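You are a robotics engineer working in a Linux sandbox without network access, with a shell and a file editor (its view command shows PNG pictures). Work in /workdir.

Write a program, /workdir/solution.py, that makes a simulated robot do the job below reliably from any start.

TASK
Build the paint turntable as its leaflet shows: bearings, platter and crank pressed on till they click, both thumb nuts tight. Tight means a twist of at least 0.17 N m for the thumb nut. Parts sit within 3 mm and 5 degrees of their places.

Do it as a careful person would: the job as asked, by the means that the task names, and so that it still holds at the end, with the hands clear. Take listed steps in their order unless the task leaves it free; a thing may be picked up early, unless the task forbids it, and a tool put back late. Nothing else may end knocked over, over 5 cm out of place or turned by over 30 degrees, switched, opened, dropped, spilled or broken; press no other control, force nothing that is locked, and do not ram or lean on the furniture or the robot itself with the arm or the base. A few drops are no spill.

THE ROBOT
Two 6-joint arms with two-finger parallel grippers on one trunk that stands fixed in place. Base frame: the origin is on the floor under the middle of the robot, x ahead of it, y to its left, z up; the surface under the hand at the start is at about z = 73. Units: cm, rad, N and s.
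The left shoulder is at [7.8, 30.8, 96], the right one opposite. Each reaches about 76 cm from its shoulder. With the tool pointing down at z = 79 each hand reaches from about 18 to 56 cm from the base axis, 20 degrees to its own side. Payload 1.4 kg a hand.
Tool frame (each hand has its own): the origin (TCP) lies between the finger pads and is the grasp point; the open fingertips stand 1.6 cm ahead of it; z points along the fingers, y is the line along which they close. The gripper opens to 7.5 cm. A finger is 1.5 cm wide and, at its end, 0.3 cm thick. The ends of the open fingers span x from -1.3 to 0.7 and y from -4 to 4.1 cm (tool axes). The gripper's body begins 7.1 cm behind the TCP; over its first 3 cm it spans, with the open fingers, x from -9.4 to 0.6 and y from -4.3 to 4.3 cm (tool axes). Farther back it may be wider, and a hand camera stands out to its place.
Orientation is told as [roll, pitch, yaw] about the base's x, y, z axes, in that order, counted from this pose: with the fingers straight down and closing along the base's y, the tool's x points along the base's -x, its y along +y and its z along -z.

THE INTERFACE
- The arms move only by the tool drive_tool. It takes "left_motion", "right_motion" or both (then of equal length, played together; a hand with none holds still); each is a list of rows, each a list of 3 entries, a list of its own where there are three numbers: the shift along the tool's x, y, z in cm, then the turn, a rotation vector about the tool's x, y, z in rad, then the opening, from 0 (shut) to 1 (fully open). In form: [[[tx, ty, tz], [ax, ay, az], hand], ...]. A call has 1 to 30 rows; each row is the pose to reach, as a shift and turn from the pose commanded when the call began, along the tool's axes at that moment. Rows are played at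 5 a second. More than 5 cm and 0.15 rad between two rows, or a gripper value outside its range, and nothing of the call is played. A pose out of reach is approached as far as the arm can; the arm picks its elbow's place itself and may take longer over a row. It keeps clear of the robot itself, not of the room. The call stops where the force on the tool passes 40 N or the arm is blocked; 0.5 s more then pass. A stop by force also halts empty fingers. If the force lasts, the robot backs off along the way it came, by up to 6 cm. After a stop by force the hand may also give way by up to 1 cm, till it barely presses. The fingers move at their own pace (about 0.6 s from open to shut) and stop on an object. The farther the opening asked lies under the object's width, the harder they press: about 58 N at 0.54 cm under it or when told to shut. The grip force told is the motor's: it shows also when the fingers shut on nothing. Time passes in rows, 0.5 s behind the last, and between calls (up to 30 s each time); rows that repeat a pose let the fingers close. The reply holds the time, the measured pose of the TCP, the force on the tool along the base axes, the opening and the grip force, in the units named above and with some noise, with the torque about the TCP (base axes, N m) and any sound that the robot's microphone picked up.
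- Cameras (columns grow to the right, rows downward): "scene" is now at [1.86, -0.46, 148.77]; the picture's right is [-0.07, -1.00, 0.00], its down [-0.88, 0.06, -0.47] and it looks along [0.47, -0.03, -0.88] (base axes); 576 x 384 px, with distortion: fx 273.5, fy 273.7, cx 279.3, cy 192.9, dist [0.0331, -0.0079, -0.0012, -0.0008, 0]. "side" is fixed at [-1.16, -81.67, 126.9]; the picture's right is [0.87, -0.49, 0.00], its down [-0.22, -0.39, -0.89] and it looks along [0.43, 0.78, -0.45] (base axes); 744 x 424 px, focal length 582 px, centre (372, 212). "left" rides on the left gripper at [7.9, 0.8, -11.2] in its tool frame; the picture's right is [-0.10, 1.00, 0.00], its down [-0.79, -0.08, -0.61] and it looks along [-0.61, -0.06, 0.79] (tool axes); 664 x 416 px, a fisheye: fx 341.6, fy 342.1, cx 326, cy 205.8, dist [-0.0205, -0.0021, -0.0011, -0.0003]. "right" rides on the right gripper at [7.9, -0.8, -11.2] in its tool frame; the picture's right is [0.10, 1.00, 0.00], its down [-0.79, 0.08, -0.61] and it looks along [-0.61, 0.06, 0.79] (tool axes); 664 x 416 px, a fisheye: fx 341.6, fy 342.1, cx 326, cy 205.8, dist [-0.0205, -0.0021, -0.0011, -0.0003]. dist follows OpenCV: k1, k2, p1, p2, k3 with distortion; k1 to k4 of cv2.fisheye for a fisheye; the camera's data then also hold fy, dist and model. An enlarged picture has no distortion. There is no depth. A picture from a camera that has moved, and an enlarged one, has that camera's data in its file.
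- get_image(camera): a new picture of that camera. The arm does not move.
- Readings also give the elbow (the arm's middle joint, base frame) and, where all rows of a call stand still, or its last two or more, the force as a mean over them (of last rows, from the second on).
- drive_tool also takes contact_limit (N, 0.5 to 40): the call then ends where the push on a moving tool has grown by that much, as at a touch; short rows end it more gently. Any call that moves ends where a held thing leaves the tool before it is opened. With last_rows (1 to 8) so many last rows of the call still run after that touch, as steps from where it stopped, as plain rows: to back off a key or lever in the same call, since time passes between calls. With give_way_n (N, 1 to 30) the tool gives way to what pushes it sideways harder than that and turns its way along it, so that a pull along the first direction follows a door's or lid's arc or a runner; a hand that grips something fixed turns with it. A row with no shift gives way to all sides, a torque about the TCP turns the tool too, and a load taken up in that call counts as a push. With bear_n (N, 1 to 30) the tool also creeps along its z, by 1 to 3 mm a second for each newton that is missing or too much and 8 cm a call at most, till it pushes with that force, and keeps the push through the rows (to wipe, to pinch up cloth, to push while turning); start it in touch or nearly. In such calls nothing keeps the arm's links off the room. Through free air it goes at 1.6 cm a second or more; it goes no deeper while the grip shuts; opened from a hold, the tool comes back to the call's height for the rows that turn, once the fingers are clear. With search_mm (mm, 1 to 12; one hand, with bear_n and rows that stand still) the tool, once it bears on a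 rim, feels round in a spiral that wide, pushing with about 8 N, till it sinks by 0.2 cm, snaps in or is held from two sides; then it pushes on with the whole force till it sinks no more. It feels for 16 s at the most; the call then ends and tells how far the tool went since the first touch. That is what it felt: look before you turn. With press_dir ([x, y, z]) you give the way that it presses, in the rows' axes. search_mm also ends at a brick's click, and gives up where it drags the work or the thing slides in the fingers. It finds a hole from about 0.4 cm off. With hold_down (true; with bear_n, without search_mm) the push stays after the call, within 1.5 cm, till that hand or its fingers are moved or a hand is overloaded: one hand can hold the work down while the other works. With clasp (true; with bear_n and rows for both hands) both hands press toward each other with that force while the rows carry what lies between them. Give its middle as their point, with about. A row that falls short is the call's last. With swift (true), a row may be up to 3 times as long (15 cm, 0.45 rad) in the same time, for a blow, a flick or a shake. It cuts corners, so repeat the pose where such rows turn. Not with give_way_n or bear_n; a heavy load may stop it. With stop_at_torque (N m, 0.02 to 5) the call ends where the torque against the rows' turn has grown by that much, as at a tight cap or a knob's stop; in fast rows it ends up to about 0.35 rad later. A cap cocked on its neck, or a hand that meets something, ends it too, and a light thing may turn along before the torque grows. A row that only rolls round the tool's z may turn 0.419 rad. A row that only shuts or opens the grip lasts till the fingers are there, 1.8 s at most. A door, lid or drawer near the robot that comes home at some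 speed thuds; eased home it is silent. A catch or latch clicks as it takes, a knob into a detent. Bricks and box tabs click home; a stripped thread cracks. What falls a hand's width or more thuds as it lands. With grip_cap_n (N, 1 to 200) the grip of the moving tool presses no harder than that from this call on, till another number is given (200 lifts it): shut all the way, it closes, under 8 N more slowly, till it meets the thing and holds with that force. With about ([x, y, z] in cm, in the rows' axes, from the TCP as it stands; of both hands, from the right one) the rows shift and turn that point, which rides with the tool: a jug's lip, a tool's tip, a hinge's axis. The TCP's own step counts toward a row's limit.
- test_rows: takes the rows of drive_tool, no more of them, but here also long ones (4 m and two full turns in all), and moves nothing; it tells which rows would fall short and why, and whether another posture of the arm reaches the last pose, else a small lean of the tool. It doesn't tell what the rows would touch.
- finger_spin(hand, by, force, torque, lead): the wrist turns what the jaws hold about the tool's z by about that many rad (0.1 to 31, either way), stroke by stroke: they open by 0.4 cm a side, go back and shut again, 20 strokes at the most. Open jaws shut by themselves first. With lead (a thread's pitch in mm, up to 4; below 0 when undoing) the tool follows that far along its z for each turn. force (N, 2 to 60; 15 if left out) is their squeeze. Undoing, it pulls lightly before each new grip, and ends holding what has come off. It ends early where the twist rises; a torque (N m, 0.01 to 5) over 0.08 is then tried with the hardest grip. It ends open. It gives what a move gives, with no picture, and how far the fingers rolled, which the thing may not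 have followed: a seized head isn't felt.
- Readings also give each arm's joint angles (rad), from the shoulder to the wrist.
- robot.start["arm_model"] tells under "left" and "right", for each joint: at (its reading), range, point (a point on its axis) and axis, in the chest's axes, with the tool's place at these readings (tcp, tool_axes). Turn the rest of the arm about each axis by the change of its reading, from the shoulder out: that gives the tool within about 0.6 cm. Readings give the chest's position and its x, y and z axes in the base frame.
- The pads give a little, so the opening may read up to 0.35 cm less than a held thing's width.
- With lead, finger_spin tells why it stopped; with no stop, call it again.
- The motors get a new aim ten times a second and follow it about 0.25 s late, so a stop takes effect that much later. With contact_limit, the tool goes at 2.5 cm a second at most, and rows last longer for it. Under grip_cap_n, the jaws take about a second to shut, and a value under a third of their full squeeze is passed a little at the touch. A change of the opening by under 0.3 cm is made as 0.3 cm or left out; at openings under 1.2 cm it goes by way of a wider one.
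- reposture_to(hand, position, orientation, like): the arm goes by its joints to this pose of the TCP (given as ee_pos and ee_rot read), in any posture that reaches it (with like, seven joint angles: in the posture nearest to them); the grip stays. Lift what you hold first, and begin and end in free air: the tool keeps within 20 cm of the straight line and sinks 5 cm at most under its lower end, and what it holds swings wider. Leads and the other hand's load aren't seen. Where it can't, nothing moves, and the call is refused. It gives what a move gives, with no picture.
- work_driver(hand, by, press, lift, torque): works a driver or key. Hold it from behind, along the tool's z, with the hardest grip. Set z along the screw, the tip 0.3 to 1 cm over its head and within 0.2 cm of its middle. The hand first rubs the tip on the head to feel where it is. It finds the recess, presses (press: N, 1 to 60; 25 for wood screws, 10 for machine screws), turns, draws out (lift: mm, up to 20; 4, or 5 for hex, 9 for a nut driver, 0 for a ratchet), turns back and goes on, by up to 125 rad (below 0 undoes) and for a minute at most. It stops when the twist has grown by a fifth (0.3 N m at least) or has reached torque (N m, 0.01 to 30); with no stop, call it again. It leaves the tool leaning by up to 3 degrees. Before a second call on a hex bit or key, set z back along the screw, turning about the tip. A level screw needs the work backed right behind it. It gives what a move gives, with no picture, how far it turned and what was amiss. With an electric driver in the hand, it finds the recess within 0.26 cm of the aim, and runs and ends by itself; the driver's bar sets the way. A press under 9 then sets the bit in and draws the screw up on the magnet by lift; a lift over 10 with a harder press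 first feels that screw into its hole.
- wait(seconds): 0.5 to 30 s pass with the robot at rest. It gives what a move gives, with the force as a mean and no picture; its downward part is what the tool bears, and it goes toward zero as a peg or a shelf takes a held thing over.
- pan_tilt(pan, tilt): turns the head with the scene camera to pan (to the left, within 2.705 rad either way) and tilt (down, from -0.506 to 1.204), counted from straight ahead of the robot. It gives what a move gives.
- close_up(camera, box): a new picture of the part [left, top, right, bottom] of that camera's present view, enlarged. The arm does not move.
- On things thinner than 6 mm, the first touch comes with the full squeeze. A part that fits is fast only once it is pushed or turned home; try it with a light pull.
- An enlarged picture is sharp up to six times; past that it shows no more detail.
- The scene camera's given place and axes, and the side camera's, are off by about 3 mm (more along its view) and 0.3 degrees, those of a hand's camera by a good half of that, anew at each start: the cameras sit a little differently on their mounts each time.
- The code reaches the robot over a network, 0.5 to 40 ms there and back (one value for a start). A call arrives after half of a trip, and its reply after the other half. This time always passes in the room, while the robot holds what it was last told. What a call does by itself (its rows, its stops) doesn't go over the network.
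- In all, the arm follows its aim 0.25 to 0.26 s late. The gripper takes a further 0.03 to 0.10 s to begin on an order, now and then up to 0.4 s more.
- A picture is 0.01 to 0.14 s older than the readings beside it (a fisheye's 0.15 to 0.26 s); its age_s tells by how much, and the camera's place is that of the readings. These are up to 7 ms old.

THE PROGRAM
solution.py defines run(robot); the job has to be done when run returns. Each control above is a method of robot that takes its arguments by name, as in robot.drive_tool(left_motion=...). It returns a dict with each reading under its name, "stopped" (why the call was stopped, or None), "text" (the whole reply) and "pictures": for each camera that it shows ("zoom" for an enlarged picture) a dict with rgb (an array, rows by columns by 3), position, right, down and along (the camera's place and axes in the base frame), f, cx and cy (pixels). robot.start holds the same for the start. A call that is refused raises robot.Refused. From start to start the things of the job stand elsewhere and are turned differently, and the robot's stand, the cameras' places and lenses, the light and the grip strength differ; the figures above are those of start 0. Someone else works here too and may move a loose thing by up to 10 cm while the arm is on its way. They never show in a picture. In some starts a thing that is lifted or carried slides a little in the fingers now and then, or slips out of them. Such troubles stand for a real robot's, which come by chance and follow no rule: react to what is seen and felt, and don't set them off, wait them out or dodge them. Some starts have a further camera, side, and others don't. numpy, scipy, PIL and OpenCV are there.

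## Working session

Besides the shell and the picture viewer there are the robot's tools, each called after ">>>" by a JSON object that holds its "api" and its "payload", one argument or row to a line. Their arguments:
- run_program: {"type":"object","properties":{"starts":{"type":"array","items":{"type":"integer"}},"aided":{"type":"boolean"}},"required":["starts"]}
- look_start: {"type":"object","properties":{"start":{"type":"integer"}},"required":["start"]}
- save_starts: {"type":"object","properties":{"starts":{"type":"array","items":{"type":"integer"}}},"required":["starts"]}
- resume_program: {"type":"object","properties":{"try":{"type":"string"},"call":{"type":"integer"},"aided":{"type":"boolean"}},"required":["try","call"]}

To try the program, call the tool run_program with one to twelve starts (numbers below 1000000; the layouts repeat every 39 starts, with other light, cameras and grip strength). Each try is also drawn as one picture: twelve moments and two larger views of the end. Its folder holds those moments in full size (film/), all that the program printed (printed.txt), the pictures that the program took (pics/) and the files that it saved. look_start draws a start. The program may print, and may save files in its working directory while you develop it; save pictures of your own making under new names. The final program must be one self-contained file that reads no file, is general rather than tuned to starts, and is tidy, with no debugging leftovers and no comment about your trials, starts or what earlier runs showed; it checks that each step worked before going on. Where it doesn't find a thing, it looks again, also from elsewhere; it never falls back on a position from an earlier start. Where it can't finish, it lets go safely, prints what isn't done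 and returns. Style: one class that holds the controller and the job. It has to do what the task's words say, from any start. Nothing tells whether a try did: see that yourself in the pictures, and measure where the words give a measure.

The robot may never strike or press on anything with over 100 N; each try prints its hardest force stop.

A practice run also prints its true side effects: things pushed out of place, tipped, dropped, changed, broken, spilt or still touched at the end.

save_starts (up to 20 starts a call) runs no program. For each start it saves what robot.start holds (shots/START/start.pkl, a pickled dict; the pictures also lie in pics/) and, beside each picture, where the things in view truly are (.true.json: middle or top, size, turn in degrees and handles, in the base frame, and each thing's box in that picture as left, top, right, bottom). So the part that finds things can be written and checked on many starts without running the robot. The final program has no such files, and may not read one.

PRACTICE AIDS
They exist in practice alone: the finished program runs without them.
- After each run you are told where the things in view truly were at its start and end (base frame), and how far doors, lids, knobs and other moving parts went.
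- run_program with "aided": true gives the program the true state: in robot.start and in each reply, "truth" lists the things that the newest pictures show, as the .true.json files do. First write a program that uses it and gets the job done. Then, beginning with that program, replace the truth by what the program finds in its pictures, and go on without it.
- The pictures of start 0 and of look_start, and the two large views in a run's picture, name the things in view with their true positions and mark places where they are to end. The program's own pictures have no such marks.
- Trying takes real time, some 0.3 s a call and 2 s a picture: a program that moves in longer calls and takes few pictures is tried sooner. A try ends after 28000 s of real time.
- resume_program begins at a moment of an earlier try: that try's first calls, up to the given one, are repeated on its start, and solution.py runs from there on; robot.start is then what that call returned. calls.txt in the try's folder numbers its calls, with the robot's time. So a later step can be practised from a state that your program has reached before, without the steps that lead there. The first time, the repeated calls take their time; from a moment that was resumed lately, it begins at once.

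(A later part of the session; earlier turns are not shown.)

```bash
cd /workdir && cat src/55_looking* src/60_handling*
```

```text
    # ------------------------------------------------------------ looking

    def look(self, arm, point, radius):
        """An enlarged picture from the hand's camera of what lies within radius of a point."""
        self.settle(arm)
        lens, camera = self.lenses[arm.name], self.tool_of(arm) @ arm.mount
        ray = apply(inv(camera), point)
        middle = [lens['cx'], lens['cy']] + lens['f'] * np.arctan2(norm(ray[:2]), ray[2]) * ray[:2] / norm(ray[:2])
        size = np.array(lens['rgb'].shape[1::-1])
        half = int(np.clip(lens['f'] * np.arctan2(radius, norm(ray)), 56, 195))
        middle = np.clip(middle, half, size - half).astype(int)
        reply = self.robot.close_up(camera=arm.name, box=[int(edge) for edge in (*(middle - half), *(middle + half))])
        self.clicked |= 'snap' in reply['text']
        return make_view(reply['pictures']['zoom'], camera)

    def own_fingers(self, arm):
        return [(self.tool_of(arm), fingers(arm.width) + PALM[:1])]

    def fitted(self, *kinds):
        return [part for part in self.parts if part.seat is not None and part.kind in (kinds or KIT)]

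    def loose(self, *kinds):
        return [part for part in self.parts if part.seat is None and part.kind in (kinds or KIT)]

    def assembly(self, gears=(), without=None):
        """The patches of the base and of what is fitted to it, each with what may hide it; of the gears only these."""
        covered = self.fitted(COVER)
        shown = [(part, each) for part in self.fitted(BEARING, SLEEVE, NUT) + list(gears) for each in part.kind.patches[:2]]
        if covered:
            shown += [(covered[0], COVER.patches[0])] + [(gear, SHAFT_ENDS[GEARS.index(gear.kind)]) for gear in self.fitted(*GEARS)]
        areas = [(part, [apply(part.seat, piece) for piece in each.pieces], each.tone) for part, each in shown if part is not without]
        areas += [(None, each.pieces, each.tone) for each in BASE.patches[:2]]
        for x, post in zip(STUDS, POSTS):
            sleeved = any(sleeve.seat[0, 3] == x for sleeve in self.fitted(SLEEVE))
            areas.append((POSTS, [np.maximum(post, [-np.inf, -np.inf, 2.8 if covered else 2 * sleeved])], ANY))
        solids = [(part, apply(part.seat, piece)) for part in self.fitted() for piece in part.kind.bulk]
        solids += [(POSTS, post) for post in POSTS]
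        return [patch(pieces, tone, [solid for part, solid in solids if part is not owner
                                     and solid[:, 2].max() > np.vstack(pieces)[:, 2].min() + (0.1 if owner is None else 0.9)])
                for owner, pieces, tone in areas]

    def set_base(self, place):
        self.base.place = level(place)
        self.base.place[2, 3] = TABLE + 1.6
        for part in self.fitted():
            part.place = self.base.place @ part.seat

    def scene_view(self, pan, tilt):
        """A sharp picture of the table from the head, with both arms out of the way."""
        self.park(self.arms)
        self.take_readings(self.robot.pan_tilt(pan=pan, tilt=tilt))
        x, y = int(self.lenses['scene']['cx']), int(self.lenses['scene']['cy'])
        boxes = [[x + left, y + top, x + left + 150, y + top + 100] for top in (-97, -3) for left in (-210, -75, 60)]
        return mosaic([self.robot.close_up(camera='scene', box=box)['pictures']['zoom'] for box in boxes])

    def missing(self):
        """The parts of the kit whose places are not known."""
        wanted = list(KIT)
        for part in [self.base] * bool(self.base) + self.parts:
            wanted.remove(part.kind)
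        return wanted

    def collect(self, view, tones, on_base=False, decoys=()):
        """Adds the missing parts that a view shows on the table, or on the base as well; decoys are passed over."""
        work = [part for part in [self.base, *self.fitted()] if part]
        known = solids_of([*decoys, *self.loose(), *(self.fitted(*self.missing()) if on_base else work)])
        ground = raised(WALL * (self.clutter >= WALL), self.fixtures + solids_of(work) * on_base)
        for part in find_kit(view, tones, self.missing(), known, ground, 0 if self.fixtures else 1.2):
            if part.kind is BASE:
                self.base = part
                self.set_base(part.place)
            else:
                self.parts.append(part)

    def survey(self, head=HEAD_POSES[0]):
        """Finds the base, the loose parts and the clutter anew."""
        view = self.scene_view(*head)
        tones = against_table(view)
        if self.base:
            turns = [self.base.place @ spin(turn) for turn in np.arange(-10, 11) * 3 * DEG]
            match = fit(view, turns, self.assembly(), 11, [1, 1, 0.1, 0.003, 0.003, 0.04])
            if match.score > BASE.least and norm(apply(match.place, PLATE[0]) - apply(self.base.place, PLATE[0]), axis=1).max() > 1.2:
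                self.set_base(match.place)
        self.parts = self.fitted()
        self.collect(view, tones, decoys=[part for k, part in enumerate(self.absent)
                                          if sum(norm((part.place - other.place)[:2, 3]) < 1 for other in self.absent[:k]) > 1])
        if not self.base:
            raise Setback('the base is not in sight')
        self.clutter, self.bare = clutter_map(view, tones, solids_of([self.base, *self.parts]))

    def view_from_above(self, arm, centre, swing=0.0, tip=0.0):
        """Takes the hand's camera to where it overlooks a point. Returns whether the arm can do that."""
        bearing, ray = np.arctan2(*(centre - arm.points[0])[1::-1]), np.array([-np.sin(0.35), 0, np.cos(0.35)])
        choices = np.array([(distance, tilt, share) for distance in (25, 29, 34, 40, 48)
                            for tilt in np.arange(6) * 0.15 for share in (1, 0.6, 0.3)])
        tools = np.array([tool_pose(centre, bearing + swing * share, tilt) @ pose(-arm.mount[:3, 3] - distance * ray)
                          for distance, tilt, share in choices])
        angles, room = solve_joints(arm, tools, offset=arm.offset)
        distances, heights = gaps(self.obstacles(), tools, hand_points(7.5))
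        costs = choices[:, 0] / 10 + 2 * np.abs(choices[:, 1] - tip) - 2 * choices[:, 2]
        costs[(room < 0.1) | (heights.min(1) < 8.5) | (distances.min(1) < 3)] = np.inf
        if np.isfinite(costs.min()):
            self.travel(arm, angles[costs.argmin()], 7.5)
        return np.isfinite(costs.min())

    def calibrate(self, arm):
        """Finds the camera's seat from the fingers, and the joints' offsets from several views of the base."""
        prior, seen = self.base.place, []
        for swing, tip in ((0, 0), (-0.8, 0.15), (0, 0.55), (0.8, 0.15)):
            if not self.view_from_above(arm, prior[:3, 3], swing, tip):
                continue
            if not seen:
                view, tool = self.look(arm, self.tool_of(arm)[:3, 3], 5.5), self.tool_of(arm)
                match = fit(view, [tool], [patch(fingers(arm.width), DARK)], 0.6, [0.2, 0.2, 0.2, 0.003, 0.003, 0.003])
                if match.score > 0.35:
                    arm.mount = inv(match.place) @ tool @ arm.mount
            view = self.look(arm, prior[:3, 3], 14)
            turns = (0,) if seen else (0, -0.05, 0.05, -0.1, 0.1)
            match = fit(view, [self.base.place @ spin(turn) for turn in turns], self.assembly(), 4,
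                        [2, 2, 2, 0.06, 0.06, 0.06], self.own_fingers(arm))
            if match.score > 0.4:
                seen.append((arm.read.copy(), inv(self.tool_of(arm)) @ match.place))
                arm.offset, place = joint_offsets(arm, seen, prior)
                self.set_base(place)
        if len(seen) < 2:
            raise Setback(f'the {arm.name} camera does not find the base')
        arm.origin += prior[:3, 3] - place[:3, 3]
        self.set_base(pose(prior[:3, 3] - place[:3, 3]) @ place)

    # ------------------------------------------------------------ choosing grips

    def nearly_seated(self, step):
        """The lowest pose in which the hand has to have room around a step's part."""
        return lifted(self.base.place @ step.seat, 0.9 if step.kind is BEARING else 0.3)

    def seating_costs(self, step, arm, grips, obstacles):
        """For each grip, the cost of the best way to hold the part at its seat."""
        kind, goal = step.kind, self.nearly_seated(step)
        if kind is COVER:
            return rate(arm, goal @ inv(grips), kind.hold.width + 1, obstacles)[0]
        holds = np.array([spin(turn) @ grip_pose(kind, kind.hold.places[0], (kind.hold.headings or [0])[0], tilt)
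                          for tilt in TILTS for turn in np.arange(24) * 15 * DEG])
        costs = rate(arm, goal @ holds, kind.hold.width + 1, obstacles)[0].reshape(len(TILTS), -1).min(1)
        return costs[np.abs(upright_tilt(grips)[:, None] - TILTS).argmin(1)]

    def grip_costs(self, arm, part, tools, opening, obstacles):
        """What it costs to take a part in each of these tool poses: room, a view of it, and grips that have failed."""
        costs, angles = rate(arm, tools, opening, obstacles)
        middle, eyes = apply(part.place, part.kind.middle), (tools @ arm.mount)[:, :3, 3]
        costs += 0.3 * norm(angles - arm.read, axis=1)
        costs += 6 * out_of_sight(obstacles, middle, eyes + 1.6 * UP) + 20 * out_of_sight(obstacles, middle, eyes + HOVER * UP)
        for earlier in self.tried:
            if earlier.part.kind is part.kind and earlier.arm is arm:
                costs += 14 * np.exp(-(((tools - earlier.tool) / [0.8, 0.8, 0.8, 2.5]) ** 2).sum((1, 2)))
        return costs

    def plan(self, part, step=None):
        """The cheapest arm and grip that take a part straight to a step's seat, or else to a spot on the table."""
        best, obstacles = SimpleNamespace(part=part, cost=np.inf), self.obstacles(part)
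        groups = standing_grips(part) + ([] if step else lying_grips(part))
        groups += [(tools, width, width + 0.9, extra + 9) for tools, width, opening, extra in groups if opening < width + 2]
        for tools, width, opening, extra in groups:
            grips, wanted, tools = inv(tools) @ part.place, tools, off_table(tools, opening, part)
            extra = extra + (np.maximum((tools - wanted)[:, 2, 3] - 0.3, 0) / 0.15) ** 2
            if part.kind is COVER:
                extra += np.abs(carried(inv(grips), PAD[None])[:, 0, 0])
            if part.kind is CRANK and extra.min() < best.cost:
                extra += 60 * runs_into(part, tools, opening)
            if step:
                extra += (upright_tilt(grips) / 0.3) ** 2
            else:
                leans = least_lean(grips)
                extra += np.where(leans < part.kind.hold.settles, 10 * leans, 16 + 10 * leans * upside_down(part))
                extra += (np.arccos(-tools[:, 2, 2]) / 0.6) ** 2
            for arm in self.arms:
                if extra.min() > best.cost:
                    break
                costs = extra + self.grip_costs(arm, part, tools, opening, obstacles)
                if step and costs.min() < best.cost:
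                    costs += self.seating_costs(step, arm, grips, obstacles)
                k = costs.argmin()
                if costs[k] < best.cost:
                    best = SimpleNamespace(part=part, cost=costs[k], arm=arm, tool=tools[k], width=width, opening=opening)
        return best

    # ------------------------------------------------------------ picking up and putting down

    def see_part(self, arm, part, reach):
        """Measures a loose part with the hand's camera."""
        kind, middle = part.kind, apply(part.place, part.kind.middle)
        view = self.look(arm, middle, norm(np.ptp(kind.corners, axis=0)) / 2 + reach)
        guesses = [part.place]
        if kind in GEARS and reach > 1:
            guesses += [part.place @ spin(kind.period * share) for share in (1 / 3, 2 / 3)]
        if kind is NUT and reach > 1:
            guesses.append(part.place @ pose(kind.middle, (np.pi, 0, 0)) @ pose(-kind.middle))
        free = kind in GEARS + [CRANK] or lean(part.place) > 0.1
        spread = [0.7, 0.7, 0.5, 0.1, 0.1, 0.1] if free else [0.7, 0.7, 0.2, 0.02, 0.02, 0.1]
        nearer = [other for other in [self.base, *self.parts] if other is not part and in_front(other, middle, view.camera[:3, 3])]
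        blockers = self.own_fingers(arm) + solids_of(nearer)
        match = fit(view, guesses, kind.patches, reach, spread, blockers)
        if match.score < 0.4 and reach > 1 and kind is not COVER:
            floor = apply(part.place, kind.corners)[:, 2].min()
            for turns in attitudes(kind, 0):
                guesses = [resting(view, kind, turn, middle, floor) for turn in turns]
                other = fit(view, guesses, kind.patches, reach, [0.7, 0.7, 0.5, 0.1, 0.1, 0.1], blockers)
                match = other if other.score > max(match.score + 0.08, 0.38) else match
        if match.score < (0.22 if kind is COVER else 0.3):
            self.absent.append(part)
            raise Setback(f'the {kind.name} is not where it was')
        part.place = match.place

    def see_grip(self, arm, view, slack):
        """Measures how the held part sits in the hand; slack, about 1 for a fresh grip, is how much of a slide to expect."""
        tool, kind = self.tool_of(arm), arm.held.kind
        spread = np.array([0.3, 0.1, 0.3, 0.005, 0.05, 0.01] if kind is COVER else [0.3, 0.3, 0.3, 0.06, 0.06, 0.08])
        match = fit(view, [tool @ arm.grip], kind.patches, 0.4 + 0.6 * slack, slack * spread, self.own_fingers(arm))
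        if match.score < 0.8 * arm.clarity:
            guesses = [tool @ pose(PAD, (0, turn, 0)) @ pose(-PAD) @ arm.grip for turn in (0, -0.15, 0.15, -0.3, 0.3)]
            slid = fit(view, guesses, kind.patches, 1.3, 1.5 * spread, self.own_fingers(arm))
            match = slid if slid.score > match.score + 0.04 else match
        if match.score < (0.15 if kind is COVER else 0.2):
            raise Setback(f'the {kind.name} is not seen in the hand')
        arm.grip, arm.clarity = inv(tool) @ match.place, match.score

    def check_hold(self, arm):
        if abs(arm.width - arm.span) > 0.45:
            raise Setback(f'the {arm.held.kind.name} is not in the fingers')

    def close_in(self, arm, point, leeway):
        """Brings the pads to a point in fine steps; they may end too low by leeway."""
        for _ in range(3):
            miss = point - apply(self.tool_of(arm), PAD)
            if miss[2] < -1:
                raise Setback("something is in the fingers' way")
            if norm(miss[:2]) < 0.12 and -0.12 < miss[2] < leeway:
                return
            self.nudge(arm, PAD, point, tolerance=0.08)
            miss = point - apply(self.tool_of(arm), PAD)
            if not -0.12 < miss[2] < leeway:
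                self.lower(arm, -miss[2])

    def pick(self, plan):
        """Takes a part as planned, corrected by what the hand's camera shows on the way.

        Returns False, with the hand empty, if the part turns out to lie another way and needs a new plan.
        """
        arm, part, kind, opening = plan.arm, plan.part, plan.part.kind, plan.opening
        planned, obstacles = part.place, self.obstacles(part)
        self.tried.append(plan)
        self.hover(arm, plan.tool, HOVER, opening=opening)
        for reach, height in ((2.5, 1.6), (0.6, 0)):
            eye = (self.tool_of(arm) @ arm.mount)[None, :3, 3]
            if height or not out_of_sight(obstacles, apply(part.place, kind.middle), eye)[0]:
                self.see_part(arm, part, reach)
            tool = off_table(moved_with(kind, plan.tool, planned, part.place), opening, part)[0]
            change = inv(planned) @ part.place
            if height and ((norm(twist(change)[3:]) if kind.hold.headings else lean(change)) > 14 * DEG
                           or rate(arm, tool[None], opening, obstacles)[0][0] > plan.cost + 25):
                return False
            if norm((tool - self.tool_of(arm))[:2, 3]) > 0.5:
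                self.glide(arm, pose((*(tool - self.tool_of(arm))[:2, 3], 0)) @ self.tool_of(arm))
            self.glide(arm, lifted(tool, height), 5)
        self.close_in(arm, apply(tool, PAD), 0.2 if kind in GEARS else 0.5)
        self.relax(arm, 0, 3)
        if abs(arm.width - plan.width) > 0.45:
            self.relax(arm, opening, 3)
            raise Setback(f'the fingers miss the {kind.name}')
        if kind is COVER and not self.fixtures:
            self.fixtures.append((part.place, COVER_REST))
        arm.held, arm.span, arm.clarity = part, plan.width, 0.5
        arm.grip = squared(kind, inv(self.tool_of(arm)) @ part.place, apply(inv(planned) @ plan.tool, PAD))
        self.rise(arm)
        self.check_hold(arm)
        middle = apply(self.tool_of(arm) @ arm.grip, kind.middle)
        self.see_grip(arm, self.look(arm, middle, norm(np.ptp(kind.corners, axis=0)) / 2 + 0.4), 1)
        return True

    def let_go(self, arm):
        self.relax(arm)
        self.relax(arm, arm.width + 1, 2)
        part, arm.held = arm.held, None
        part.place = self.tool_of(arm) @ arm.grip

    def put_down_poses(self, arm, away):
        """Tool poses that set the held part on free spots, and their costs; away rules out the spot that it came from.

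        It is set upright if the grip allows that, on its side if it was upside down, and else as it lay.
        """
        part, kind, tool, heights = arm.held, arm.held.kind, self.tool_of(arm), self.heights()
        taken = raised(np.maximum(heights, ~self.bare), solids_of([part]) * away)
        room = cv2.distanceTransform((taken == 0).astype(np.uint8), cv2.DIST_L2, 5) * CELL
        spots = GRID[::10, ::10][((room > 2.8) & (np.abs(GRID - [41, -5]) < [20, 40]).all(2))[::10, ::10]]
        spots = spots[np.argsort(norm(spots - (tool + self.base.place)[:2, 3] / 2, axis=1))[:70]]
        tilts = np.unique(np.clip(upright_tilt(arm.grip) / DEG, [-8, -20, -26, -34, -44], [24, 36, 43, 50, 58])) * DEG
        turns = [tool_pose((0, 0, 0), 0, tilt) for tilt in tilts] + [pose(turn=twist(part.place @ inv(arm.grip))[3:])]
        leans = np.array([lean(turn @ arm.grip) for turn in turns])
        tipping = np.where(leans < kind.hold.settles + 2 * DEG, 12 * leans,
                           20 + 40 * np.abs(leans - (88 * DEG if upside_down(part) else lean(part.place))))
        turns = np.array([spin(yaw) @ turn for turn in turns for yaw in np.arange(18) * 20 * DEG])
        tools = np.tile(turns, (len(spots), 1, 1, 1))
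        tools[..., :2, 3] = spots[:, None] - (turns @ arm.grip @ pose(kind.middle))[:, :2, 3]
        tools[..., 2, 3] = [TABLE - apply(turn @ arm.grip, kind.corners)[:, 2].min() for turn in turns]
        clear = off_table(tools, arm.span + 1)
        around = room[cell_of(carried(clear, apply(arm.grip, skin(kind.bulk, 1.5))))].min(1)
        costs = (10 * (clear[:, 2, 3] - tools[..., 2, 3].ravel()) + np.tile(np.repeat(tipping, 18), len(spots))
                 + 8 * np.exp(-around / 1.5) + 0.1 * norm(clear[:, :2, 3] - tool[:2, 3], axis=1))
        chosen = (around > 1) & (costs < 36)
        return clear[chosen], costs[chosen] + rate(arm, clear[chosen], arm.span + 1, widened(heights))[0]

    def plan_put_down(self, arm, step):
        """The tool's pose that sets the held part down where it is handy for a step, if there is one."""
        kind, tried, best = arm.held.kind, [], (np.inf, None)
        tools, costs = self.put_down_poses(arm, step is None)
        for k in np.argsort(costs):
            if costs[k] > best[0] - 3 or len(tried) > 30 or np.isinf(costs[k]):
                break
            part = SimpleNamespace(kind=kind, place=tools[k] @ arm.grip)
            if not overturned(part):
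                part.place = pose((*part.place[:2, 3], TABLE)) @ spin(heading(inv(swung(part.place)) @ part.place))
            marks = apply(part.place, [[6 * (kind in (COVER, CRANK)), 0, 0], [0, 0, 6]])
            if all(norm(marks - others, axis=1).max() > 5 for others in tried):
                tried.append(marks)
                onward = self.plan(part, None if overturned(part) else step).cost if step else 0
                best = min(best, (costs[k] + min(onward, 100), k))
        if best[1] is None:
            raise Setback(f'there is no room for the {kind.name}')
        return tools[best[1]]

    def put_down(self, arm, step=None):
        tool = self.plan_put_down(arm, step)
        self.hover(arm, tool, 4)
        self.glide(arm, lifted(tool, 0.5), 5)
        self.lower(arm, (self.tool_of(arm) - tool)[2, 3] + 0.2, 1)
        self.let_go(arm)
        self.relax(arm, opening_for(arm.span) + 0.6, 2)
        self.rise(arm, speed=6)

    # ------------------------------------------------------------ getting hold of the next part

    def set_aside(self, parts, step=None):
        """Sets the handiest of these parts down on a free spot, or first a neighbour that leaves no room for the hand.

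        Returns the kind of part that was moved, if any.
        """
        plan = min((self.plan(part) for part in parts), key=lambda plan: plan.cost)
        if plan.cost > CROWDED:
            others = [self.plan(other) for other in self.loose()
                      if other is not plan.part and norm((other.place - plan.part.place)[:2, 3]) < 7]
            others = [other for other in others if other.cost < CROWDED]
            if others:
                plan, step = min(others, key=lambda other: norm((other.part.place - plan.part.place)[:2, 3])), None
        if plan.cost > 2 * CROWDED:
            raise Setback(f'the {plan.part.kind.name} is out of reach')
        if not self.pick(plan):
            return None
        self.put_down(plan.arm, step)
        self.survey()
        return plan.part.kind

    def search(self, kind):
        """Looks for a part from above with the hands' cameras, and then under the parts that could hide it."""
        for x, y in ((36, -22), (58, -22), (58, 12), (36, 12)):
            arm = self.arms[y > 0]
            if not self.loose(kind) and self.view_from_above(arm, np.array([x, y, TABLE])):
                view = self.look(arm, [x, y, TABLE], 30)
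                for on_base in (False, True):
                    self.collect(view, against_table(view), on_base)
        moved = []
        while not self.loose(kind):
            parts = [part for part in self.loose(*GEARS, PLATTER)
                     if part.kind not in moved and self.clutter[cell_of(part.place[:3, 3])] == 0]
            if not parts or len(moved) > 6:
                raise Setback(f'no {kind.name} is in sight')
            moved.append(self.set_aside([part for part in parts if part.kind in GEARS] or parts))

    def fetch(self, step):
        """Takes a part for a step in a grip that reaches its seat, and returns the arm that has it."""
        for attempt in range(7):
            if not self.loose(step.kind):
                self.search(step.kind)
            plan = min((self.plan(part, step) for part in self.loose(step.kind)), key=lambda plan: plan.cost)
            if plan.cost > 30 or step.kind is PLATTER and not attempt and lean(plan.tool) < 152 * DEG:
                self.set_aside(self.loose(step.kind), step)
            elif self.pick(plan):
                return plan.arm
        raise Setback(f'no grip takes the {step.kind.name} to its place')
```

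```bash
cd /workdir && cat src/65_placing* src/70_fitting* src/75_nuts* src/80_job* src/90_run*
```

```text
    # ------------------------------------------------------------ putting in place

    def see_base(self, arm, view, guess, reach, spread, without=None):
        """Measures the base, and how the gears on it are turned."""
        tool = self.tool_of(arm)
        blockers = self.own_fingers(arm) + ([(tool @ arm.grip, arm.held.kind.bulk)] if arm.held else [])
        match, gears = fit(view, [guess], self.assembly((), without), reach, spread, blockers), []
        for gear in [] if self.fitted(COVER) else self.fitted(*GEARS):
            if gear is without or norm(gear.place[:2, 3] - tool[:2, 3]) > 9:
                continue
            turns = [match.place @ gear.seat @ spin(gear.kind.period * share) for share in (0, 0.25, 0.5, 0.75)]
            teeth = fit(view, turns, gear.kind.patches, 0.4, [0.2, 0.2, 0.05, 0.01, 0.01, 0.1], blockers)
            if teeth.score > 0.3 and teeth.count > 50:
                gear.seat = pose(gear.seat[:3, 3]) @ spin(heading(inv(match.place) @ teeth.place))
                gears.append(gear)
        if gears:
            match = fit(view, [match.place], self.assembly(gears, without), 0.4, spread, blockers)
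        if match.score < 0.19:
            raise Setback('the base is not where it was')
        self.set_base(match.place)
        return match.place

    def look_at_work(self, arm):
        return self.look(arm, apply(self.tool_of(arm), PAD + [1.5, 0, 1]), 12 if arm.held and arm.held.kind is COVER else 7.5)

    def observe(self, arm, base, roughly=False):
        """Measures the held part and the base in one picture. Returns the base's pose and the part's pose on it."""
        self.check_hold(arm)
        view = self.look_at_work(arm)
        self.see_grip(arm, view, 0.6 if roughly else 0.2)
        reach, spread = (1.5, [0.5, 0.5, 0.3, 0.01, 0.01, 0.02]) if roughly else (0.5, [0.12, 0.12, 0.1, 0.005, 0.005, 0.005])
        base = self.see_base(arm, view, base, reach, spread)
        return base, inv(base) @ self.tool_of(arm) @ arm.grip

    def carry_to(self, arm, step):
        """Brings the held part over its seat, turned as suits the arm and its camera best."""
        kind = step.kind
        turns = [0] if kind is COVER else np.arange(36) * 10 * DEG
        holds = np.array([spin(turn) @ inv(arm.grip) for turn in turns])
        tools = self.nearly_seated(step) @ holds
        costs, angles = rate(arm, tools, kind.hold.width + 1, self.obstacles())
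        over = self.base.place @ pose((step.seat[0, 3], 0, step.entry + 2.3)) @ holds
        costs[solve_joints(arm, over, angles, arm.offset)[1] < 0.03] = np.inf
        if kind in KEYED:
            costs += 0.5 * np.minimum(np.max([np.roll(costs, k) for k in range(-3, 4)], 0), 60)
        k = np.argmin(costs + 0.2 * norm(angles - arm.read, axis=1) + 1.5 * (tools[:, :3, 1] @ self.base.place[:3, 1]) ** 2)
        if np.isinf(costs[k]):
            raise Setback(f'the {kind.name} does not reach its place in this grip')
        self.travel(arm, solve_joints(arm, over[k], angles[k], arm.offset)[0][0])

    def come_beside(self, arm, step):
        """Sets a held gear down beside its neighbour with a tooth facing a gap, so that they can mesh sideways."""
        kind, base = step.kind, self.base.place
        neighbour, = self.fitted(GEARS[GEARS.index(kind) - 1])
        beside = np.array([step.seat[0, 3] + 0.55, 0, step.entry + 0.18])
        for attempt in range(5):
            base, local = self.observe(arm, base, attempt == 0)
            turn = wrap((0.5 - heading(neighbour.seat) / neighbour.kind.period) * kind.period - heading(local), kind.period)
            if (np.abs(local[:3, 3] - beside) < [0.3, 0.15, 0.15]).all() and abs(turn) < 0.06:
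                return
            if local[2, 3] > 1.4:
                self.glide(arm, base @ pose(beside + 0.7 * UP) @ spin(heading(local) + turn) @ inv(arm.grip), 4)
            self.glide(arm, base @ pose(beside) @ spin(heading(local) + turn) @ inv(arm.grip), 3, free=False)

    def line_up(self, arm, step):
        """Sets the held part just over the mouth of its seat, by the camera. Returns what was seen there last."""
        kind, base = step.kind, self.base.place
        gap = 0.12 if kind in GEARS[1:] else 0.55 if kind is COVER else 0.35
        for attempt in range(8):
            base, local = self.observe(arm, base, attempt == 0 and kind not in GEARS[1:])
            now, turn = base @ local, wrap(-heading(local)) if kind is COVER else None
            mouth = base @ pose((step.seat[0, 3], 0, step.entry)) @ spin(heading(local) + (turn or 0))
            arc = self.speeds_of(arm, now[:3, 3])[:3, 1]
            arc /= arc[2]
            above = now[2, 3] - mouth[2, 3]
            miss, turn_miss = norm(mouth[:3, 3] + above * arc - now[:3, 3]), 9 * abs(turn or 0)
            if above < -0.1 and miss < 0.25 and kind in GEARS[1:]:
                break
            if abs(above - gap - 0.1) > 0.3 or miss > 0.45 or turn_miss > 0.3 or lean(local) > (0.02 if kind is COVER else 0.04):
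                self.glide(arm, pose(gap * arc) @ mouth @ inv(arm.grip), 4)
                turn = turn and wrap(heading(mouth) - heading(self.tool_of(arm) @ arm.grip))
            elif max(miss, turn_miss) < 0.05 + 0.008 * attempt:
                break
            self.nudge(arm, arm.grip[:3, 3], mouth[:3, 3], turn, 9)
        return base, inv(base) @ self.tool_of(arm) @ arm.grip

    def sink(self, arm, base, step, height, turn=None):
        """Takes the held part to a height on its seat's axis, and to a heading if one is given."""
        if turn is None:
            turn = 0 if step.kind is COVER else heading(inv(base) @ self.tool_of(arm) @ arm.grip)
        self.glide(arm, base @ pose((step.seat[0, 3], 0, height)) @ spin(turn) @ inv(arm.grip), 3, free=False)

    def wiggle(self, arm):
        """Circles the wrist ever wider while the held part bears on a rim, till it drops."""
        top, centre, turns = self.tool_of(arm)[2, 3], arm.aim, np.arange(10) * np.pi / 4
        for radius in (1.4, 2.0, 2.7, 3.4, 4.2):
            self.play(arm, [centre + np.r_[0, 0, 0, np.cos(turn), np.sin(turn), 0] * radius * DEG for turn in turns] + [centre])
            if self.tool_of(arm)[2, 3] < top - 0.2:
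                return

    def twist_in(self, arm, base, step, local):
        """Turns a socket to and fro, as far as the hand has room, while it bears on its hexagon, till it drops."""
        turns = heading(local) + 12 * DEG * np.arange(-4, 5)
        tools = np.array([base @ pose((step.seat[0, 3], 0, step.entry - 0.5)) @ spin(turn) @ inv(arm.grip) for turn in turns])
        costs, angles = rate(arm, tools, arm.width, self.obstacles())
        free = (costs < CROWDED) & (np.abs(angles - arm.read).max(1) < 1.2)
        for k in (5, 6, 7, 8, 4, 3, 2, 1, 0):
            if free[min(k, 4):max(k, 4) + 1].all():
                self.sink(arm, base, step, step.entry - 0.9, turns[k])
                if (inv(base) @ self.tool_of(arm) @ arm.grip)[2, 3] < step.entry - 0.6:
                    return

    def enter(self, arm, step):
        """Starts the held part on its seat. Returns the base's pose."""
        keyed = step.kind in KEYED
        for attempt in range(5):
            if keyed or not attempt:
                self.carry_to(arm, step)
            if step.kind in GEARS[1:]:
                self.come_beside(arm, step)
            base, local = self.line_up(arm, step)
            self.lower(arm, max(local[2, 3] - step.entry + 0.1, 0), 1.0)
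            for stalled in (False, True):
                if stalled:
                    self.twist_in(arm, base, step, local) if keyed else self.wiggle(arm)
                self.sink(arm, base, step, step.entry - 0.75 - 0.15 * keyed)
                base, local = self.observe(arm, base)
                if self.clicked or local[2, 3] < step.entry - 0.35 - 0.15 * keyed:
                    return base
            self.rise(arm, 1.2 + keyed, 4)
        raise Setback(f'the {step.kind.name} does not go on')

    def push(self, arm, point, force):
        """Presses down through a point of the tool for a moment, and eases off again within the same call."""
        light, firm = (self.pushing(arm, apply(self.tool_of(arm), point), each) for each in (2, force))
        rows = self.paced(arm, [firm], 15)
        self.play(arm, rows + [firm] * 2 + list(np.linspace(firm, light, len(rows) + 1)[1:]) + [light])

    def push_home(self, arm, point, forces):
        """Presses harder and harder until something clicks."""
        for force in forces:
            if not self.clicked:
                self.push(arm, point, force)
        self.relax(arm)

    def leave(self, arm, step):
        """Lets go of the held part on its seat."""
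        kind, part = step.kind, arm.held
        self.let_go(arm)
        turn = 0 if kind is COVER else heading(inv(self.base.place) @ part.place)
        step.part, part.seat = part, lifted(step.seat, 0.55 * (kind is NUT)) @ spin(turn)
        self.set_base(self.base.place)

    def place(self, arm, step):
        """Puts the held part on its seat, and checks it there unless it has clicked."""
        if step.kind is BEARING:
            self.carry_to(arm, step)
            self.lower(arm, self.line_up(arm, step)[1][2, 3] + 0.2, 1)
        else:
            base = self.enter(arm, step)
            if step.kind in KEYED:
                self.push_home(arm, arm.grip[:3, 3], (14, 21, 28))
            elif step.kind is not NUT:
                self.sink(arm, base, step, step.seat[2, 3] - 0.1)
        self.leave(arm, step)
        self.rise(arm, 2.5)
        if not self.clicked:
            self.inspect(arm, step)

    def see_seat(self, arm, step):
        """Measures a part that was put in place. Returns the base's pose, and the part's pose on it if it is seen."""
        kind, part = step.kind, step.part
        view = self.look(arm, apply(part.place, kind.middle), 12 if kind is COVER else 7.5)
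        base = self.see_base(arm, view, self.base.place, 0.8, [0.3, 0.3, 0.2, 0.01, 0.01, 0.03], part)
        turns = (0, kind.period / 3, -kind.period / 3) if kind in GEARS else (0, 0.3, -0.3) if kind is CRANK else (0,)
        match = fit(view, [base @ part.seat @ spin(turn) for turn in turns], kind.patches, 0.5,
                    [0.03, 0.03, 0.4, 0.03, 0.03, 0.1 if len(turns) > 1 else 0.01], self.own_fingers(arm))
        return base, inv(base) @ match.place if match.score > (0.17 if kind is COVER else 0.25) else None

    def inspect(self, arm, step):
        """Checks that a part sits at its place, and returns the base's pose."""
        step.doubted = True
        base, local = self.see_seat(arm, step)
        if sits(step, local):
            height, turn = (local - step.seat)[2, 3] * (step.kind is NUT), heading(local) * (step.kind is not COVER)
            step.part.seat = lifted(step.seat, height) @ spin(turn)
        elif step.turns < THREADED:
            raise Setback(f'the {step.kind.name} does not sit at its place')
        step.doubted = False
        return base

    def second_opinion(self, step):
        """Looks from above at a part that failed its check, and takes it for loose if it fails again."""
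        part = step.part
        for arm in sorted(self.arms, key=lambda arm: norm(arm.points[0] - part.place[:3, 3])):
            if step.doubted and self.view_from_above(arm, part.place[:3, 3]):
                base, local = self.see_seat(arm, step)
                step.doubted = False
                if not sits(step, local) and step.turns < THREADED:
                    step.part, step.turns, part.seat = None, 0.0, None
                    if local is None:
                        self.survey()
                    else:
                        part.place = base @ local

    def reach_over(self, part, top):
        """Brings the hand that suits best over a fitted part, with the fingertips toward this height on it."""
        holds = np.array([tool_pose((0, 0, top + 0.6), turn, tilt) @ pose((0, 0, -1.6))
                          for tilt in TILTS[2:] for turn in np.arange(24) * 15 * DEG])
        tools, obstacles, options = part.place @ holds, self.obstacles(), []
        for arm in self.arms:
            costs, angles = rate(arm, tools, 1.6, obstacles)
            costs += (np.arccos(-tools[:, 2, 2]) / 0.3) ** 2 + 1.5 * norm(angles - arm.read, axis=1)
            options.append((costs.min(), arm, tools[costs.argmin()], angles[costs.argmin()]))
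        cost, arm, tool, angles = min(options, key=lambda option: option[0])
        if np.isinf(cost):
            raise Setback(f'the {part.kind.name} is out of reach')
        self.hover(arm, tool, 0.8, angles, 1.6)
        return arm, tool

    def press(self, step):
        """Presses a part that lies on its seat till it clicks, with a fingertip on either side of its middle."""
        part = step.part
        top = part.kind.pieces[0][:, 2].max() + 0.1
        arm, tool = self.reach_over(part, top)
        tip = np.array([np.clip(0.04 - 12 * tool[2, 0], -0.52, 0.6), 0, 1.6])
        for _ in range(3):
            point = apply(self.inspect(arm, step) @ part.seat, [0, 0, top])
            arc = self.speeds_of(arm, point)[:3, 1]
            self.glide(arm, pose(point + 0.35 * arc / arc[2] - apply(tool, tip)) @ tool, 4)
            self.nudge(arm, tip, point, tolerance=0.06)
            self.lower(arm, (apply(self.tool_of(arm), tip) - point)[2] + 0.05, 3)
            self.push_home(arm, tip, (14, 21, 27, 32))
            self.rise(arm, 1.4)
            if self.clicked:
                return
        raise Setback(f'the {part.kind.name} does not click')

    # ------------------------------------------------------------ the thumb nuts

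    def plan_strokes(self, step):
        """The arm and the grips, in clockwise order, with which a nut is turned best."""
        obstacles, best = self.obstacles(step.part), SimpleNamespace(cost=np.inf)
        for arm in self.arms:
            for tilt in TILTS[2:]:
                holds = np.array([lifted(grip_pose(NUT, 0, -k * STROKE_STEP, tilt), 0.22) for k in range(48)])
                costs, angles = rate(arm, self.base.place @ step.seat @ holds, STROKE_OPENING, obstacles)
                for count in (21, 17, 13, 9, 7, 5):
                    runs = (np.arange(48)[:, None] + np.arange(count)) % 48
                    totals = costs[runs].max(1) + 60 / count + (tilt / 0.25) ** 2 + 2 * np.abs(angles[runs, 5].mean(1))
                    totals[np.abs(np.diff(angles[runs], axis=1)).max((1, 2)) > 0.4] = np.inf
                    k = totals.argmin()
                    if totals[k] + self.parked(arm) < best.cost:
                        best = SimpleNamespace(arm=arm, cost=totals[k] + self.parked(arm), holds=holds[runs[k]], angles=angles[runs[k]])
        if np.isinf(best.cost):
            raise Setback('the thumb nut is out of reach')
        return best

    def stroke(self, arm, path, opening, squeeze, force=0.0, speed=14):
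        """Shuts or opens the fingers and then turns the hand along a path while it bears down with a force."""
        jacobians = forward(arm, path + arm.offset)[1]
        way = np.sign(np.gradient(path, axis=0)) * (np.ptp(path, axis=0) > 0.15 * DEG)
        aims = path + arm.sag + way * arm.friction - force * jacobians[:, 2] / STIFFNESS
        self.play(arm, [arm.aim] + self.paced(arm, aims, speed), opening, squeeze)

    def twist_on(self, arm, point):
        """The torque in N m that the hand reads against a clockwise turn about the vertical through a point."""
        lever = (self.tool_of(arm)[:3, 3] - point) / 100
        return (self.reply[arm.name + '_wrist_torque'] + np.cross(lever, self.reply[arm.name + '_wrist_force']))[2]

    def firm_stroke(self, arm, step, path, centre):
        """Turns a nut bit by bit, bearing down to keep the base still, and notes the twist beyond the idle reading."""
        force = min(13, 7 * DEG / np.abs(self.speeds_of(arm, centre)[2] / STIFFNESS).max())
        while len(path) > 1 and not tight(step.twists):
            count = 1 if max(step.twists[-4:], default=0) > 0.12 else 3
            self.stroke(arm, path[:count + 1], 0, FULL_GRIP, force, 6)
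            step.twists.append(self.twist_on(arm, centre) - np.median(step.idle or [0.14]))
            path = path[count:]
        self.relax(arm)

    def screw_down(self, step):
        """Runs a nut down with light strokes, in which the pads would slip, and tightens it with firm ones."""
        plan = self.plan_strokes(step)
        arm, part, sweep = plan.arm, step.part, (len(plan.holds) - 1) * STROKE_STEP / (2 * np.pi)
        self.hover(arm, self.base.place @ step.seat @ plan.holds[0], 2.5, plan.angles[0], STROKE_OPENING)
        for _ in range(int(10 / sweep)):
            nut = self.inspect(arm, step) @ pose(part.seat[:3, 3])
            path, back = (solve_joints(arm, lifted(nut, height) @ plan.holds, plan.angles, arm.offset)[0] for height in (0, 0.8))
            self.glide(arm, nut @ plan.holds[0], 4)
            if step.turns < 6.5 and not step.twists and (part.seat - step.seat)[2, 3] > 0.18:
                self.stroke(arm, path, 0, 8, 2)
                step.idle.append(self.twist_on(arm, nut[:3, 3]))
            else:
                self.firm_stroke(arm, step, path, nut[:3, 3])
            step.turns += sweep
            if tight(step.twists):
                part.seat = step.seat
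                self.relax(arm, STROKE_OPENING, 2)
                self.rise(arm, 2.5)
                return
            self.stroke(arm, np.vstack([arm.read, back[::-1]]), STROKE_OPENING, 8)
        raise Setback('the thumb nut does not get tight')

    # ------------------------------------------------------------ the job

    def prepare(self):
        self.survey()
        for arm in self.arms[::-1]:
            self.calibrate(arm)

    def carry_out(self, step):
        if step.doubted:
            self.second_opinion(step)
        if not step.part:
            self.place(self.fetch(step), step)
        if step.kind is NUT and not tight(step.twists):
            self.screw_down(step)
        if step.kind in CLICKING and not self.clicked:
            self.press(step)
        for arm in self.arms:
            if not self.parked(arm):
                self.rise(arm, 3)

    def free_hands(self):
        """Lifts the hands off whatever they touch, and sets down what they still hold."""
        for arm in self.arms:
            if self.parked(arm):
                continue
            if arm.held and self.clicked:
                self.leave(arm, self.step)
            self.relax(arm, 0 if arm.held else arm.width + 1, 3)
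            if arm.width < 0.3:
                arm.held = None
            lowest = apply(self.tool_of(arm), hand_points(arm.width))[:, 2].min()
            if lowest < TABLE + 8:
                self.rise(arm, min(TABLE + 9 - lowest, HOVER), 5)
            self.anchor(arm)
            if arm.held:
                self.put_down(arm)

    def persist(self, action, *arguments):
        """Carries out an action; after a setback it frees the hands, looks afresh and tries again."""
        for attempt, head in enumerate(HEAD_POSES):
            try:
                if attempt:
                    self.free_hands()
                    self.survey(head)
                action(*arguments)
                return True
            except (Setback, self.robot.Refused) as reason:
                print(f'Setback: {reason}.')
        return False

    def build(self):
        if self.persist(self.prepare):
            for step in self.steps:
                self.step, self.clicked, self.tried, self.absent = step, False, [], []
                step.done = self.persist(self.carry_out, step)
                if not step.done:
                    break
        for _ in range(3):
            try:
                if not all(step.done for step in self.steps):
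                    self.free_hands()
                self.park(self.arms)
                break
            except (Setback, self.robot.Refused) as reason:
                print(f'Setback: {reason}.')
        undone = [step.kind.name for step in self.steps if not step.done]
        print('Not done: ' + ', '.join(undone) + '.' if undone else 'The turntable is built.')


def run(robot):
    Builder(robot).build()
```

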